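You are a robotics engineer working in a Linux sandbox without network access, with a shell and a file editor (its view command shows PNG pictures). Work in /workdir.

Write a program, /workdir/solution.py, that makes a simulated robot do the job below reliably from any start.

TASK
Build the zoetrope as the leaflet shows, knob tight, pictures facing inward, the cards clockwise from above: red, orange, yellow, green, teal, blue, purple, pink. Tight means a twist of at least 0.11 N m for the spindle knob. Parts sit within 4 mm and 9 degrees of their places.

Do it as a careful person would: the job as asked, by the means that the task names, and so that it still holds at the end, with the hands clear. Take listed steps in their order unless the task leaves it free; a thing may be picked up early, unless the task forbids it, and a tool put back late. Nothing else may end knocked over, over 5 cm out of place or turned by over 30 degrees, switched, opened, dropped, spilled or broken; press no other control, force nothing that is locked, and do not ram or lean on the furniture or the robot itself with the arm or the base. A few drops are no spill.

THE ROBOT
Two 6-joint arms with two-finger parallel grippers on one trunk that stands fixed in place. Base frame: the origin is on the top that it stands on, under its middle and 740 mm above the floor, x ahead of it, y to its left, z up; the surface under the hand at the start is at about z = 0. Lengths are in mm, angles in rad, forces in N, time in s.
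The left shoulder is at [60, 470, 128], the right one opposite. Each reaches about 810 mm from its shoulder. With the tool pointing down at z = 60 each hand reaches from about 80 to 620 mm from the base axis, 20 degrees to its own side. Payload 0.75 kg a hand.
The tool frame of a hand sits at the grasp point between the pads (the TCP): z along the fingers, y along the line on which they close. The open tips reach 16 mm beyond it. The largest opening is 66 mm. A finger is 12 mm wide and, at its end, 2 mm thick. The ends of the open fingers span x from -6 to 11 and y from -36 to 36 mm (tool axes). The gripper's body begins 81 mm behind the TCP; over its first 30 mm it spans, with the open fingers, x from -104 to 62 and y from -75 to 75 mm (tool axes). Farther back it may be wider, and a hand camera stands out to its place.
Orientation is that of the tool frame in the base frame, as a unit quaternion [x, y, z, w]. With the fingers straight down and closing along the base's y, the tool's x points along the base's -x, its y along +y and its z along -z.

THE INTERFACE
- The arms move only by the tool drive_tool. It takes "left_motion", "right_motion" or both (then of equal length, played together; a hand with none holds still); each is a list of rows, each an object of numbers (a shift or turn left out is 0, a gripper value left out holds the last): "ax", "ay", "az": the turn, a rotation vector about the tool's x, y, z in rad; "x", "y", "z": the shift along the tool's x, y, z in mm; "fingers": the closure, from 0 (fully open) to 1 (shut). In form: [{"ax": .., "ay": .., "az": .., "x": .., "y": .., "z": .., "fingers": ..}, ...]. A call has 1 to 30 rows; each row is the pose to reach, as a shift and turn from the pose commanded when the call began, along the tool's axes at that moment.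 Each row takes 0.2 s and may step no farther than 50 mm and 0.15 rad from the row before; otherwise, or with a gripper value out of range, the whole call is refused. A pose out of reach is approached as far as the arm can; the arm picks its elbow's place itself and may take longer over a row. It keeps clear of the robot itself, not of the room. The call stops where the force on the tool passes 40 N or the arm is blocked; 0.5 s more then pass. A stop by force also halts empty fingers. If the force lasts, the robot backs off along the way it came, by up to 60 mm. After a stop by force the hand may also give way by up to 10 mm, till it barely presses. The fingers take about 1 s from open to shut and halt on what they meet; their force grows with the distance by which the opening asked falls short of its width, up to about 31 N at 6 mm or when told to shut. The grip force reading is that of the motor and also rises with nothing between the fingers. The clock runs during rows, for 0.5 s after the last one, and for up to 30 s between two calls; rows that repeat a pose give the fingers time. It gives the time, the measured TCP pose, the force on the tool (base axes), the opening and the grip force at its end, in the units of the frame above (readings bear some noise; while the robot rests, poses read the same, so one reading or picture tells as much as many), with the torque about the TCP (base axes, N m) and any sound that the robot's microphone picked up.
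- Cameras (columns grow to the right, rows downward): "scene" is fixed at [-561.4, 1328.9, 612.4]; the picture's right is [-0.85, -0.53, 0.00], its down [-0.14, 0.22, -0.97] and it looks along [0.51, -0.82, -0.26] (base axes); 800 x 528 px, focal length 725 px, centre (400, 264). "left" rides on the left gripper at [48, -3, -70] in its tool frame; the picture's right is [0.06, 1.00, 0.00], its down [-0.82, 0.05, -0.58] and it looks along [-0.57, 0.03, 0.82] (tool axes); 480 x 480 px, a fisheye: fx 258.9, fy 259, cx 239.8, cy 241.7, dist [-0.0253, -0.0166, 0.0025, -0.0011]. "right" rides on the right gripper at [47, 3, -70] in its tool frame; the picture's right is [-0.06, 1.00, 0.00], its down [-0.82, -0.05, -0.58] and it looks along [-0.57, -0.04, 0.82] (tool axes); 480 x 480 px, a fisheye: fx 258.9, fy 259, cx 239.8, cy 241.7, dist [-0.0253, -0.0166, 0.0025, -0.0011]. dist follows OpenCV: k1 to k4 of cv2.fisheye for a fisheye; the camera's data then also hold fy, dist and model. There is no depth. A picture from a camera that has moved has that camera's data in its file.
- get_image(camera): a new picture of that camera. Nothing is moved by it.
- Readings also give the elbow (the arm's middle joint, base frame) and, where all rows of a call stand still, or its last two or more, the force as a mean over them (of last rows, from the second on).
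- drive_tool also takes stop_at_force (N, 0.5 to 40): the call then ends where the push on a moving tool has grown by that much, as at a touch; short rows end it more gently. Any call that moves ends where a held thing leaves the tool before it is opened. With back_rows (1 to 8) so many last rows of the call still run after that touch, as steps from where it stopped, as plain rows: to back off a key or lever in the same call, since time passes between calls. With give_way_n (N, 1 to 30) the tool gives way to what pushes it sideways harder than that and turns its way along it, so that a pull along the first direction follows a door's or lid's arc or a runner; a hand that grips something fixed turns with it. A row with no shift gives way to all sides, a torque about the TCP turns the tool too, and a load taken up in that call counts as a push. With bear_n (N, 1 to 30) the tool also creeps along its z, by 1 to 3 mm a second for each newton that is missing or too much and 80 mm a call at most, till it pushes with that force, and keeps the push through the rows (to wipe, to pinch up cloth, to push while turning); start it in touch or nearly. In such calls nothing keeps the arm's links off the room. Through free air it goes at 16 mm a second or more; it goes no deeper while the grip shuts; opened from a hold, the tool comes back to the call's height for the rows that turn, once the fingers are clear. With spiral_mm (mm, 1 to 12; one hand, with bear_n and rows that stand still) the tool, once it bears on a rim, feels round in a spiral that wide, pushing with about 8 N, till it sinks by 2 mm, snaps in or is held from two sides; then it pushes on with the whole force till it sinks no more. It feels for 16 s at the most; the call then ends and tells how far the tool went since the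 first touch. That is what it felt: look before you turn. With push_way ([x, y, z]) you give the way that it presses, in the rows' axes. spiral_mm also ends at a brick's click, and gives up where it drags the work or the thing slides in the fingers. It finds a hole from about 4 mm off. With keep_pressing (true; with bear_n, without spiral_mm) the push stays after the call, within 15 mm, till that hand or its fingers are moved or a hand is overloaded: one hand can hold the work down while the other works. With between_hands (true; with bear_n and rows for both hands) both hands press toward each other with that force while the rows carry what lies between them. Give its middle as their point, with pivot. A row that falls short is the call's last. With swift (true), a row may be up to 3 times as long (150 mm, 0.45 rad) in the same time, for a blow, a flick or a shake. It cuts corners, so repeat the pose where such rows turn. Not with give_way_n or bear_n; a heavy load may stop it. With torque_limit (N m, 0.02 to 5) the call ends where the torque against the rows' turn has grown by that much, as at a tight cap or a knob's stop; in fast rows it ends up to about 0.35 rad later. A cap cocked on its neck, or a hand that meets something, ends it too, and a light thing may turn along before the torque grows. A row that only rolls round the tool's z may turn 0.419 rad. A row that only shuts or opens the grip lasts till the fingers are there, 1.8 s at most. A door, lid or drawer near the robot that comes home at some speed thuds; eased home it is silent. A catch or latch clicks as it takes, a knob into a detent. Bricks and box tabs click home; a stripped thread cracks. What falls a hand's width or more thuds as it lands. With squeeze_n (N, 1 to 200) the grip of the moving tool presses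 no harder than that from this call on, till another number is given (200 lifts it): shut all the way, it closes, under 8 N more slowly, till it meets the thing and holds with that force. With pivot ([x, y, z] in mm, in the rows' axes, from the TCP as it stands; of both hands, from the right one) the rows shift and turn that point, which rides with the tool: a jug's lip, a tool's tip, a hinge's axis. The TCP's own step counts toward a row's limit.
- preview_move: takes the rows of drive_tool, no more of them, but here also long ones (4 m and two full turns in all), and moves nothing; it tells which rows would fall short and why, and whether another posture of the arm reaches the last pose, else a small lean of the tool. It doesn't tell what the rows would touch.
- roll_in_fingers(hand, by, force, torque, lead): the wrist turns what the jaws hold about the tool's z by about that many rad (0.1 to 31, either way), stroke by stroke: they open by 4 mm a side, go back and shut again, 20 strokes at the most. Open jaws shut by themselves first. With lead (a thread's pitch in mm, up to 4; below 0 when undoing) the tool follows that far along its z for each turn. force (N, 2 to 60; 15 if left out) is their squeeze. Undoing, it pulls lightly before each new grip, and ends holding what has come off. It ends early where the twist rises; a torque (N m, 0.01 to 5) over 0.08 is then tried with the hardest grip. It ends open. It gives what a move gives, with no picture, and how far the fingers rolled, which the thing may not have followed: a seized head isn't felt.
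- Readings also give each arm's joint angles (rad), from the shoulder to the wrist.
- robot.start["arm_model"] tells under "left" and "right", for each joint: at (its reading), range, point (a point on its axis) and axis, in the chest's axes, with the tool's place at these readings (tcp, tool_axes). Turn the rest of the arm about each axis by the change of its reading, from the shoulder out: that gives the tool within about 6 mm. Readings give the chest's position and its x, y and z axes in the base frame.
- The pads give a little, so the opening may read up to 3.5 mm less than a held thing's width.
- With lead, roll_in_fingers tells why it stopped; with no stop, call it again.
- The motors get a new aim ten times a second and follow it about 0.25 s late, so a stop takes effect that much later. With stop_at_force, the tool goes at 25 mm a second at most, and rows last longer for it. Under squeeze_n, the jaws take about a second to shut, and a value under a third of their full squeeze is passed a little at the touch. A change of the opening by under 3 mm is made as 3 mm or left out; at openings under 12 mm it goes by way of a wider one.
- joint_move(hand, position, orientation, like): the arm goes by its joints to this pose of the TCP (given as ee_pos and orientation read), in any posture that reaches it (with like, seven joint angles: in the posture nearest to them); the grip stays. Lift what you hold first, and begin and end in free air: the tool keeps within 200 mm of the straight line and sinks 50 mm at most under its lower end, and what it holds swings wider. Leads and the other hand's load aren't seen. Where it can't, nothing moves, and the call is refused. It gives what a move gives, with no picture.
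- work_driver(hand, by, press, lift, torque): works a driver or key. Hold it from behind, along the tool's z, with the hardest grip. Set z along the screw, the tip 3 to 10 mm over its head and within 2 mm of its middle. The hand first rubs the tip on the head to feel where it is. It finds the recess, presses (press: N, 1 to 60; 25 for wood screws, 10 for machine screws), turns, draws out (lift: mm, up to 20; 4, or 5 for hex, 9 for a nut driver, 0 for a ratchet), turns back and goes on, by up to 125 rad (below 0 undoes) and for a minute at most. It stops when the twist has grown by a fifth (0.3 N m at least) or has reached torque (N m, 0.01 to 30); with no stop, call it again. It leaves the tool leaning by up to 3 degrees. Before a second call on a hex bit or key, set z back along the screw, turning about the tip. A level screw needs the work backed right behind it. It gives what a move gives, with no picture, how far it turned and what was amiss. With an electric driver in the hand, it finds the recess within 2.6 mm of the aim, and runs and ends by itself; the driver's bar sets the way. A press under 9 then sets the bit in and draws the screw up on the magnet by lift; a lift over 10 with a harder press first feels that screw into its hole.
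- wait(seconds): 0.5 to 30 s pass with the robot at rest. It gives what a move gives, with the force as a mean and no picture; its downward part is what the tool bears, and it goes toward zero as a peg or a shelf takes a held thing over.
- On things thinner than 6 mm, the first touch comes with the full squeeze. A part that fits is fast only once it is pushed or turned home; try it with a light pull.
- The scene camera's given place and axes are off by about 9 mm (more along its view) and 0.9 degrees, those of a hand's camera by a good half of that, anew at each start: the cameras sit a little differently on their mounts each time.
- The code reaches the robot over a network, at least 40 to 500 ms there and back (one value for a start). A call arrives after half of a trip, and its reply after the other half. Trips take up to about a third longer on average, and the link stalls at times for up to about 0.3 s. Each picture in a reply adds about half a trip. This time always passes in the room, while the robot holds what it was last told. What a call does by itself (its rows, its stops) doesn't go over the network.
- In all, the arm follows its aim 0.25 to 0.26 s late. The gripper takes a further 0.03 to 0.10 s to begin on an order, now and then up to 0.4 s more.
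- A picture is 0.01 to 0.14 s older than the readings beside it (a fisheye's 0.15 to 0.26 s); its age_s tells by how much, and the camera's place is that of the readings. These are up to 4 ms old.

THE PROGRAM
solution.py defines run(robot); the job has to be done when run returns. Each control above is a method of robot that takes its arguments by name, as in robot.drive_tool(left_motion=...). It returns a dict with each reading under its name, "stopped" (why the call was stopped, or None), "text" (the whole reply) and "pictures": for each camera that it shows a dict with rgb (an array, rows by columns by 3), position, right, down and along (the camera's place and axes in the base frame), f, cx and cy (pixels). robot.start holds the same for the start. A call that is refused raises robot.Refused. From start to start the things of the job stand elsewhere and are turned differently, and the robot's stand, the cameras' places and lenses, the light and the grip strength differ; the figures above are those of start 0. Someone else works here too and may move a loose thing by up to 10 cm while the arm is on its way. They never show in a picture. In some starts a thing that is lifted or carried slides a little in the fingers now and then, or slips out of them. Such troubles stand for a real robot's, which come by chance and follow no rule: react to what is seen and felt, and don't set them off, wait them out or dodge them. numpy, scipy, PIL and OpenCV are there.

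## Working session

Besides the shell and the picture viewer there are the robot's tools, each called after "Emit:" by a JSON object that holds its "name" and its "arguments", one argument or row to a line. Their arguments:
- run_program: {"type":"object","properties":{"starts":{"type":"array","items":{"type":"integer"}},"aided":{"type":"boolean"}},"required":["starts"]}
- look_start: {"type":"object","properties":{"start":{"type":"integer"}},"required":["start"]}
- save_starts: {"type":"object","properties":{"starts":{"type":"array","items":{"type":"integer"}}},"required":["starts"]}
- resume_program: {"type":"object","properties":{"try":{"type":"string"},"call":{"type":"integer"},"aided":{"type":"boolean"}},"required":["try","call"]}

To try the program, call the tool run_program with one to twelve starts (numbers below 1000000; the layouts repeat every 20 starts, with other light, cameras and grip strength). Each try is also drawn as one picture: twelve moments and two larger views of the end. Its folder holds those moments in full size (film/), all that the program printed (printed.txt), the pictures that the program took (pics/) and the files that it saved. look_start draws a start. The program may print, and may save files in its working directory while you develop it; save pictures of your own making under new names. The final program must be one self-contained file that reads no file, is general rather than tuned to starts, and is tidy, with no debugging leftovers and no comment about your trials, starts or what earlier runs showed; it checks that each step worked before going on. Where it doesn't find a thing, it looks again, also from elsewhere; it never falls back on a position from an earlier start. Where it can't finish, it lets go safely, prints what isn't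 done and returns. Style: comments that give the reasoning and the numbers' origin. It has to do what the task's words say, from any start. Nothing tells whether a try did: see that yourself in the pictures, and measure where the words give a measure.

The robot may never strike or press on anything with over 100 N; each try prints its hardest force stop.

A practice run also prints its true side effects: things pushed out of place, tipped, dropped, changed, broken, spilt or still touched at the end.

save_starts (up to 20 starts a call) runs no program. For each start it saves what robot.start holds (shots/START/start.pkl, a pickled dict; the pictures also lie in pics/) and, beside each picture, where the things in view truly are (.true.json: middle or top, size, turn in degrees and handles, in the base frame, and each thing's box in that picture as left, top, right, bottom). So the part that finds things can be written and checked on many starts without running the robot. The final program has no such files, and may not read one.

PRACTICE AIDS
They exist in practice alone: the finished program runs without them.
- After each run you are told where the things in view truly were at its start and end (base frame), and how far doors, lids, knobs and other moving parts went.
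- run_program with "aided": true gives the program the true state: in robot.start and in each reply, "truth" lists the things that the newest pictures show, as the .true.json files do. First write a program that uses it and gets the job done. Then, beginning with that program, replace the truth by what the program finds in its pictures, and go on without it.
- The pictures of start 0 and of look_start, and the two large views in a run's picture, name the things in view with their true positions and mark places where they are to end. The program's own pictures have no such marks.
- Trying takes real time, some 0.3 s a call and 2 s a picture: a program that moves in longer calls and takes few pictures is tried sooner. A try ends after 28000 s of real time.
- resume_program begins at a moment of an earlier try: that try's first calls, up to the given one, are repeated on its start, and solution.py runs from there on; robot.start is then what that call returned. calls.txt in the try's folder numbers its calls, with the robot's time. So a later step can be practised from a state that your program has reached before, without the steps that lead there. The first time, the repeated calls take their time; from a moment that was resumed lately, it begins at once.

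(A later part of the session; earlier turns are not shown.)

```bash
cd /workdir; python3 sm.py 043 | cut -c1-330
```

```text
043_start552  777 1130.4 192 | unloc 0 | ring no 0 | tw .01 .13 .14 .13 .15 .15 .18 .18 .19 | knob 178 179 | cards 0/0 0/0 0/0 -0/0 0/0 -0/0 0/0 0/0
     ['the left arm was stopped: stopped in row 14 (left hand): the held thing left the tool; the commanded pose is now the measured one'] [('135', 'the held thing left the tool')]
     {'heard: thud '}
043_start601  835 1186.2 202 | unloc 1 | ring no 0 | tw .03 .08 .14 .15 .14 .11 .13 .17 .18 .20 | knob -150 -150 | cards 0/0 -0/0 0/0 0/0 0/0 0/0 -1/0 -0/0
043_start602  861 1267.7 229 | unloc 0 | ring no 0 | tw .04 .11 .13 .16 .16 .17 .18 .19 | knob -116 -115 | cards 0/0 0/0 0/0 0/0 0/0 0/0 0/0 -0/0
     ['the yellow card leans in its slot'] []
043_start605  764 1201.2 198 | unloc 3 | ring no 0 | tw .02 .12 .14 .13 .16 .16 .16 .17 .19 .20 | knob 106 107 | cards 0/0 -0/0 -1/0 -0/0 0/0 0/0 0/0 0/0
     ['the green card has missed its slot'] []
043_start606  880 1398.6 232 | unloc 0 | ring no 0 | tw .08 .11 .18 .18 .18 | knob -107 -106 | cards 0/0 0/0 0/0 0/0 0/0 -0/0 0/0 -0/0
     ['the right arm was stopped: stopped in row 5 (right hand): the held thing left the tool; the commanded pose is now the measured one', 'the collar has slipped out of the fingers', 'the orange card has missed its slot', 'the yellow card has missed its slot'] [('53', 'the held thing left the tool')]
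043_start607  773 1257.4 194 | unloc 2 | ring no 0 | tw .00 .10 .14 .15 .16 .17 .20 | knob 18 19 | cards 0/0 -0/0 0/0 -0/0 0/0 -0/0 0/0 0/0
043_start611  761 1401.6 201 | unloc 1 | ring no 0 | tw 0.0 .15 .17 .16 .20 .17 | knob -12 -12 | cards 0/0 -0/0 -1/0 0/0 0/0 0/0 0/0 0/0
043_start614  774 1114.1 207 | unloc 0 | ring no 0 | tw .06 .17 .18 .20 | knob -19 -18 | cards 0/0 0/0 0/0 -1/0 0/0 -0/0 0/0 0/0
     ['the yellow card has missed its slot'] []
043_start617  776 1111.0 198 | unloc 1 | ring no 0 | tw .00 .10 .14 .17 .15 .16 .19 .17 .20 | knob 151 151 | cards 1/0 0/0 0/0 -0/0 0/0 -0/0 0/0 0/0
043_start619  838 1405.7 220 | unloc 3 | ring no 0 | tw .01 .13 .15 .15 .16 .18 .21 | knob -105 -105 | cards 0/0 0/0 0/0 -0/0 0/0 0/0 0/0 0/0
     ['the pink card has missed its slot', 'the green card leans in its slot', 'the green card leans in its slot'] []
043_start620  790 1304.3 206 | unloc 1 | ring no 0 | tw .05 .13 .14 .13 .16 .14 .17 .14 .20 .22 | knob 77 77 | cards 0/0 -0/0 0/0 0/0 0/0 -0/0 0/0 -0/0
     ['the teal card has missed its slot'] []
043_start638  869 1248.5 213 | unloc 1 | ring no 0 | tw .00 .11 .16 .17 .18 .15 .15 .16 .14 .13 .09 .07 .04 .06 .05 .15 .18 .19 | knob -96 -96 | cards 0/0 -0/0 -1/0 -0/0 0/0 -0/0 0/0 0/0
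     ['the left hand does not come to rest where it should', 'the orange card leans in its slot'] []
```

```bash
cd /workdir; grep -v "passes\|see_stand" runs/043_start552/log.txt | grep -B14 -A32 -m1 "held thing left" | cut -c1-200; echo ======; grep -v "passes\|see_stand" runs/043_start606/log.txt | grep -B14 -A32 -m1 "held thing left" | cut -c1-200
```

```text
    move left ([-28.6 320.5  84.8] R[ 10.5 -10.5 -45. ]) 14 err [-0.6 -0.3  0. ]
    look left -> v26  [-29.7 320.9  84.3][ 10.4 -10.4 -44.9]  w45.6 
    sight v26 turntable -> ([-28.2 320.1  21.8] R[-0.5 -0.1  9. ]) T:[-28. 320.  22.] y-171 t0
    move left ([-28.7 320.6  60. ] R[ 10.5 -10.5 -45. ]) 6 err [-0.1 -0.8 -0. ]
    look left -> v27  [-27.9 320.7  59.7][ 10.8 -10.4 -44.7]  w45.6 
    sight v27 turntable -> ([-28.3 320.1  21.8] R[-0.5 -0.1  9. ]) T:[-28. 320.  22.] y-171 t0
    move left ([-28.8 320.6  40. ] R[ 10.5 -10.5 -45. ]) 4 err [-0.7 -0.  -1. ]
    look left -> v28  [-28.5 321.5  38.3][ 10.5 -10.2 -45. ]  w45.6 
    sight v28 turntable -> ([-28.3 320.1  21.7] R[-0.5 -0.1  9. ]) T:[-28. 320.  22.] y-171 t0
      grip 0 15 -> 29.200 
      move left ([-28.9 320.9  68.5] R[ 10.4 -10.3 -45.2]) 8 err [1.4 0.9 0.3]
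    close_on left turntable v28 -> True 
  pick -> left 
  put_on_spindle left [call 134 t 160]
    [135 drive_tool 164s] stopped in row 14 (left hand): the held thing left the tool; the commanded pose is now the measured one heard: thud | stopped in row 14 (left hand): the held thing left the t
  put_on_spindle TROUBLE the left arm was stopped: stopped in row 14 (left hand): the held thing left the tool; the commanded pose is now the measured one
mount TROUBLE the left arm was stopped: stopped in row 14 (left hand): the held thing left the tool; the commanded pose is now the measured one
recover  [call 135 t 164]
  grip 40 -> 40.000 
mount turntable [call 136 t 165]
  pick turntable [call 136 t 165]
    search turntable  [0. 0. 0.] [call 136 t 165]
      move left ([-70. 370. 215.] R[  0.   0. -20.])  err [-0.4 -1.   0.9]
      move right ([  0.   0. 190.] R[ 0.   0.  55.4])  err [-1.3 -0.3 -4.1]
      look right -> v29  [ -2.8   0.9 186.8][-0.7 -0.2 56. ]  w66.0 
    search -> ([ -8.5 142.8  21.7] R[-0.  -0.   0.7]) 
      move right ([ -70. -320.  215.] R[ 0.  0. 20.])  err [-0.7 -0.9  0.1]
    choose_grasp turntable -> (left ([ -8.9 143.4  39.9] R[  7.4 -12.8 -60. ])) 
    move left ([ -8.9 143.4 128. ] R[  7.4 -12.8 -60. ])  err [-0.2  0.6 -1.8]
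    look left -> v30  [-10.1 143.3 125.6][  7.3 -12.8 -60.3]  w46.0 
    sight v30 turntable -> ([ -8.5 142.6  21.7] R[-0.  -0.   0.7]) T:[ -9. 143.  22.] y-179 t0
    move left ([ -8.9 143.2  84.9] R[  7.4 -12.8 -60. ]) 14 err [ 0.8 -0.5  0.2]
    look left -> v31  [ -8.  143.   84.6][  7.4 -12.7 -60.1]  w46.0 
    sight v31 turntable -> ([ -8.6 142.6  21.7] R[-0.  -0.   0.6]) T:[ -9. 143.  22.] y-179 t0
    move left ([ -8.9 143.2  60. ] R[  7.4 -12.8 -60. ]) 6 err [ 0.3  0.5 -0.2]
    look left -> v32  [ -9.  143.9  59. ][  7.1 -12.5 -60.1]  w46.0 
    sight v32 turntable -> ([ -8.5 142.6  21.8] R[-0.  -0.   0.6]) T:[ -9. 143.  22.] y-179 t0
    move left ([ -8.9 143.2  40. ] R[  7.4 -12.8 -60. ]) 4 err [-0.6 -0.7 -0. ]
    look left -> v33  [ -8.5 143.   39.9][  7.5 -12.6 -59.8]  w46.0 
    sight v33 turntable -> ([ -8.5 142.6  21.9] R[-0.  -0.   0.6]) T:[ -9. 143.  22.] y-179 t0
      grip 0 15 -> 29.000 
      move left ([ -8.6 142.6  69.8] R[  7.3 -12.8 -59.7]) 8 err [ 0.9 -0.1 -0.1]
    close_on left turntable v33 -> True 
  pick -> left 
  put_on_spindle left [call 158 t 199]
    move left ([  9.8   0.  146. ] R[  7.3 -12.7 -60.2])  err [-1.3  0.5 -0.4]
    move left ([  9.8   0.  132. ] R[  7.3 -12.7 -60.2]) 5 err [-0.6 -0.4  1. ]
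======
    choose_grasp collar -> (right ([-124.7  -80.    26.6] R[ 0.  0. 60.])) 
    move right ([-124.7  -80.   128. ] R[ 0.  0. 60.])  err [ 0.1 -2.5 -0.2]
    look right -> v11  [-124.5  -81.5  127.7][ 0.1 -0.4 60.5]  w40.0 
    sight v11 collar -> ([-126.1  -82.2   15.2] R[ 0. -0. -0.]) T:[-126.  -82.   15.] y47 t0
    move right ([-124.9  -80.    71.7] R[ 0.  0. 60.]) 14 err [ 1.3 -1.7  0.1]
    look right -> v12  [-124.3  -82.4   71.2][-0.2 -0.3 60.1]  w40.0 
    sight v12 collar -> ([-126.2  -82.1   15.4] R[-0. -0. -0.]) T:[-126.  -82.   15.] y47 t0
    move right ([-124.9  -80.    46.9] R[ 0.  0. 60.]) 6 err [-0.7  0.7 -0.2]
    look right -> v13  [-126.4  -79.9   46.6][-0.2 -0.1 60. ]  w40.0 
    sight v13 collar -> ([-126.2  -82.1   15.4] R[-0. -0. -0.]) T:[-126.  -82.   15.] y47 t0
    move right ([-124.9  -79.9   26.9] R[ 0.  0. 60.]) 4 err [ 0.8 -0.9 -0.2]
    look right -> v14  [-125.2  -81.2   26.4][ 0.   0.  60.3]  w40.0 
    sight v14 collar -> ([-126.2  -82.2   15.4] R[-0. -0. -0.]) T:[-126.  -82.   15.] y47 t0
      grip 0 15 -> 23.200 
    [53 drive_tool 88s] stopped in row 5 (right hand): the held thing left the tool; the commanded pose is now the measured one stopped in row 5 (right hand): the held thing left the tool; the command
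    close_on TROUBLE the right arm was stopped: stopped in row 5 (right hand): the held thing left the tool; the commanded pose is now the measured one
  pick TROUBLE the right arm was stopped: stopped in row 5 (right hand): the held thing left the tool; the commanded pose is now the measured one
mount TROUBLE the right arm was stopped: stopped in row 5 (right hand): the held thing left the tool; the commanded pose is now the measured one
recover  [call 53 t 88]
  move right ([-125.7  -82.2   85.7] R[-0.2 -0.3 60.4]) 6 err [-0.2 -0.3 -1.6]
mount collar [call 55 t 91]
  put_on_spindle right [call 55 t 91]
    move right ([ 10.7   1.4 132. ] R[ 0.   0.  54.4])  err [ 1.2 -1.1 -1. ]
    move right ([ 10.7   1.4 118. ] R[ 0.   0.  54.4]) 5 err [ 0.6 -1.2 -1.8]
    line_up right   (0.550 0.550 5) [call 57 t 95]
      look right -> v15  [ 12.3  -0.7 116.8][ 0.2 -0.1 54.1]  w0.0 T:[-126.  -83.   15.] y62 t0
      check_load TROUBLE the collar has slipped out of the fingers
    line_up TROUBLE the collar has slipped out of the fingers
  put_on_spindle TROUBLE the collar has slipped out of the fingers
mount TROUBLE the collar has slipped out of the fingers
recover  [call 59 t 96]
  grip 40 -> 40.000 
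  move right ([ 12.1  -0.8 146.8] R[ 0.1 -0.3 54.1]) 6 err [-0.8 -0.3  0.9]
mount collar [call 61 t 100]
  pick collar [call 61 t 100]
    search collar  [0. 0. 0.] [call 61 t 100]
      move right ([  0.   0. 190.] R[ 0.   0.  55.3])  err [-1.1 -1.9 -1.7]
      look right -> v16  [ -0.6  -2.5 181.9][-0.3 -0.1 55. ]  w66.0 
      move right ([-60.   0. 190.] R[ 0.   0.  61.2])  err [1.5 0.9 0.9]
      look right -> v17  [-58.2   0.7 190.5][-0.1 -0.2 61.2]  w66.0 
    search -> ([-126.4  -83.4   15. ] R[ 0.  0. -0.]) 
    choose_grasp collar -> (right ([-125.2  -81.3   26.5] R[ 0.  0. 60.])) 
    move right ([-125.2  -81.3  128. ] R[ 0.  0. 60.])  err [ 1.4 -1.5 -0.2]
    look right -> v18  [-123.6  -82.4  126.5][ 0.2 -0.  60.2]  w40.0 
    sight v18 collar -> ([-126.5  -83.6   15.1] R[-0. -0. -0.]) T:[-126.  -83.   15.] y62 t0
    move right ([-125.2  -81.4   71.6] R[ 0.  0. 60.]) 14 err [ 0.3 -0.3 -0.5]
    look right -> v19  [-126.1  -82.2   70.2][-0.3 -0.1 60.1]  w40.0 
```

```bash
cd /workdir; grep -l "held thing left" runs/*/log.txt; grep -c . runs/*/log.txt | wc -l; grep -n "heard" runs/0[234]*/log.txt | cut -c1-200 | head -20
```

```text
runs/035_start116/log.txt
runs/035_start117/log.txt
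runs/043_start552/log.txt
runs/043_start606/log.txt
81
runs/035_start116/log.txt:82:    [72 drive_tool 105s] stopped in row 7 (left hand): the held thing left the tool; the commanded pose is now the measured one heard: thud | stopped in row 7 (left hand):
runs/043_start552/log.txt:148:    [135 drive_tool 164s] stopped in row 14 (left hand): the held thing left the tool; the commanded pose is now the measured one heard: thud | stopped in row 14 (left ha
```

```bash
cd /workdir; for s in 116 117; do grep -v "passes\|see_stand" runs/035_start$s/log.txt | grep -B5 -A18 -m1 "held thing left" | cut -c1-200; echo ======; done; grep -c "held thing" runs/031*/calls.txt runs/*/calls.txt | grep -v ":0"; head -5 runs/031_start100/calls.txt; for r in runs/035_* runs/040_* runs/043_*; do echo $r $(grep -c SLID $r/log.txt); done | tr '\n' ' '
```

```text
      grip 0 15 -> 28.300 
      move left ([-42.6 315.7  69.9] R[ 10.6 -10.3 -45.1]) 8 err [ 0.2 -1.2  0.6]
    close_on left turntable v20 -> True 
  pick -> left 
  put_on_spindle left [call 71 t 103]
    [72 drive_tool 105s] stopped in row 7 (left hand): the held thing left the tool; the commanded pose is now the measured one heard: thud | stopped in row 7 (left hand): the held thing left the tool
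  put_on_spindle TROUBLE the left arm was stopped: stopped in row 7 (left hand): the held thing left the tool; the commanded pose is now the measured one
mount TROUBLE the left arm was stopped: stopped in row 7 (left hand): the held thing left the tool; the commanded pose is now the measured one
recover  [call 72 t 105]
mount turntable [call 72 t 105]
  put_on_spindle left [call 72 t 105]
    move left ([  8.8   0.2 145.5] R[  6.3 -13.2 -64.4])  err [-0.6 -0.6 -0.1]
    move left ([  8.8   0.2 131.5] R[  6.3 -13.2 -64.4]) 5 err [-0.7 -0.3  0.9]
    line_up left   (0.550 0.550 5) [call 75 t 110]
      look left -> v21  [  5.5   1.4 130.2][  6.5 -13.5 -64.3]  w0.0 T:[-45. 306.  22.] y26 t0
      check_load TROUBLE the turntable has slipped out of the fingers
    line_up TROUBLE the turntable has slipped out of the fingers
  put_on_spindle TROUBLE the turntable has slipped out of the fingers
mount TROUBLE the turntable has slipped out of the fingers
recover  [call 77 t 111]
  grip 40 -> 40.000 
mount turntable [call 78 t 112]
  pick turntable [call 78 t 112]
    search turntable  [0. 0. 0.] [call 78 t 112]
======
      grip 0 15 -> 28.300 
      move left ([-104.6  213.7   69.4] R[  7.3 -13.  -59.9]) 8 err [ 0.9 -0.2  0.6]
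    close_on left turntable v24 -> True 
  pick -> left 
  put_on_spindle left [call 99 t 124]
    [100 drive_tool 127s] stopped in row 6 (left hand): the held thing left the tool; the commanded pose is now the measured one stopped in row 6 (left hand): the held thing left the tool; the command
  put_on_spindle TROUBLE the left arm was stopped: stopped in row 6 (left hand): the held thing left the tool; the commanded pose is now the measured one
mount TROUBLE the left arm was stopped: stopped in row 6 (left hand): the held thing left the tool; the commanded pose is now the measured one
recover  [call 100 t 127]
  grip 40 -> 40.000 
mount turntable [call 101 t 128]
  pick turntable [call 101 t 128]
    search turntable  [0. 0. 0.] [call 101 t 128]
      move left ([-70. 370. 215.] R[  0.   0. -20.])  err [0.2 0.4 0.8]
      move right ([  0.   0. 190.] R[ 0.   0.  56.1])  err [ 0.7 -0.5 -3.2]
      look right -> v25  [  1.2  -0.4 187.9][-0.   0.3 56. ]  w66.0 
      move right ([-60.   0. 190.] R[ 0.   0.  62.1])  err [ 0.3  1.7 -1.2]
      look right -> v26  [-59.2   1.5 189.4][ 0.1 -0.1 62. ]  w66.0 
      move right ([ -60. -130.  190.] R[ 0.   0.  52.5])  err [-0.   1.3  0.8]
      look right -> v27  [ -60.2 -129.   189.4][ 0.1  0.2 52.8]  w66.0 
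      move right ([ -70. -320.  215.] R[ 0.  0. 20.])  err [1.1 0.2 0.7]
      move left ([-60. 130. 190.] R[  0.    0.  -59.9])  err [ 0.8  0.4 -0.2]
      look left -> v28  [-59.8 130.1 190.9][  0.1   0.  -59.9]  w66.0 
    search -> ([-100.3  213.3   21.1] R[-0.4 -0.1 14.6]) 
======
1 1.1 s joint_move
2 3.7 s drive_tool
3 4.6 s drive_tool
4 4.8 s get_image
5 7.3 s drive_tool
runs/035_start112 0 runs/035_start113 1 runs/035_start114 0 runs/035_start115 0 runs/035_start116 2 runs/035_start117 1 runs/035_start118 0 runs/035_start119 0 runs/035_start120 0 runs/035_start121 3 runs/035_start124 0 runs/035_start126 1 runs/040_start112 1 runs/040_start510 0 runs/040_start516 1 runs/040_start518 0 runs/040_start543 2 runs/040_start544 1 runs/040_start548 0 runs/040_start549 1 runs/040_start550 0 runs/040_start552 0 runs/040_start553 0 runs/040_start555 1 runs/043_start552 1 runs/043_start601 1 runs/043_start602 1 runs/043_start605 1 runs/043_start606 3 runs/043_start607 2 runs/043_start611 0 runs/043_start614 0 runs/043_start617 3 runs/043_start619 1 runs/043_start620 1 runs/043_start638 0 
```

```bash
cd /workdir && ls && wc -l src/*.py && cat build.sh
```

```text
__pycache__
all004.pkl
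build.sh
casts.npy
dev.py
devhook.py
devrun.py
e.py
e1.py
e10.py
e11.py
e2.py
e3.py
e4.py
e5.py
e6.py
e7.py
e8.py
e9.py
e_mast.py
ecommon.py
ed.py
final_031.py
fing.pkl
fing.py
kin0.py
lg.sh
lib.py
lib_035.py
mock.py
mont.py
names.py
pics
runs
shots
sm.py
solution.py
src
src_030
src_035
start0
sum.py
t1.py
t10.py
t11.py
t12.py
t13.py
t14.py
t15.py
t16.py
t17.py
t18.py
t19.py
t2.py
t20.py
t21.py
t22.py
t23.py
t24.py
t25.py
t26.py
t27.py
t28.py
t29.py
t3.py
t30.py
t31.py
t32.py
t33.py
t34.py
t35.py
t36.py
t37.py
t38.py
t39.py
t4.py
t40.py
t41.py
t42.py
t43.py
t44.pkl
t44.py
t45.py
t46.py
t47.py
t48.py
t49.pkl
t49.py
t5.py
t50.py
t51.py
t52.py
t53.py
t54.py
t55.py
t56.py
t57.py
t58.py
t59.py
t6.py
t7.py
t8.py
t9.py
v
vis0.py
x.py
  125 src/p0_head.py
  294 src/p1_view.py
  327 src/p2_parts.py
  313 src/p3_arm.py
  706 src/p4_job.py
 1765 total
#!/bin/bash
# usage: build.sh [experiment files...]  (none = final)
cd /workdir; cat src/p*.py > lib.py
if [ $# -eq 0 ]; then cp lib.py solution.py; else cat lib.py devhook.py "$@" > solution.py; fi
python3 -c "import ast;ast.parse(open('solution.py').read())"
python3 names.py solution.py | grep UNDEF
```

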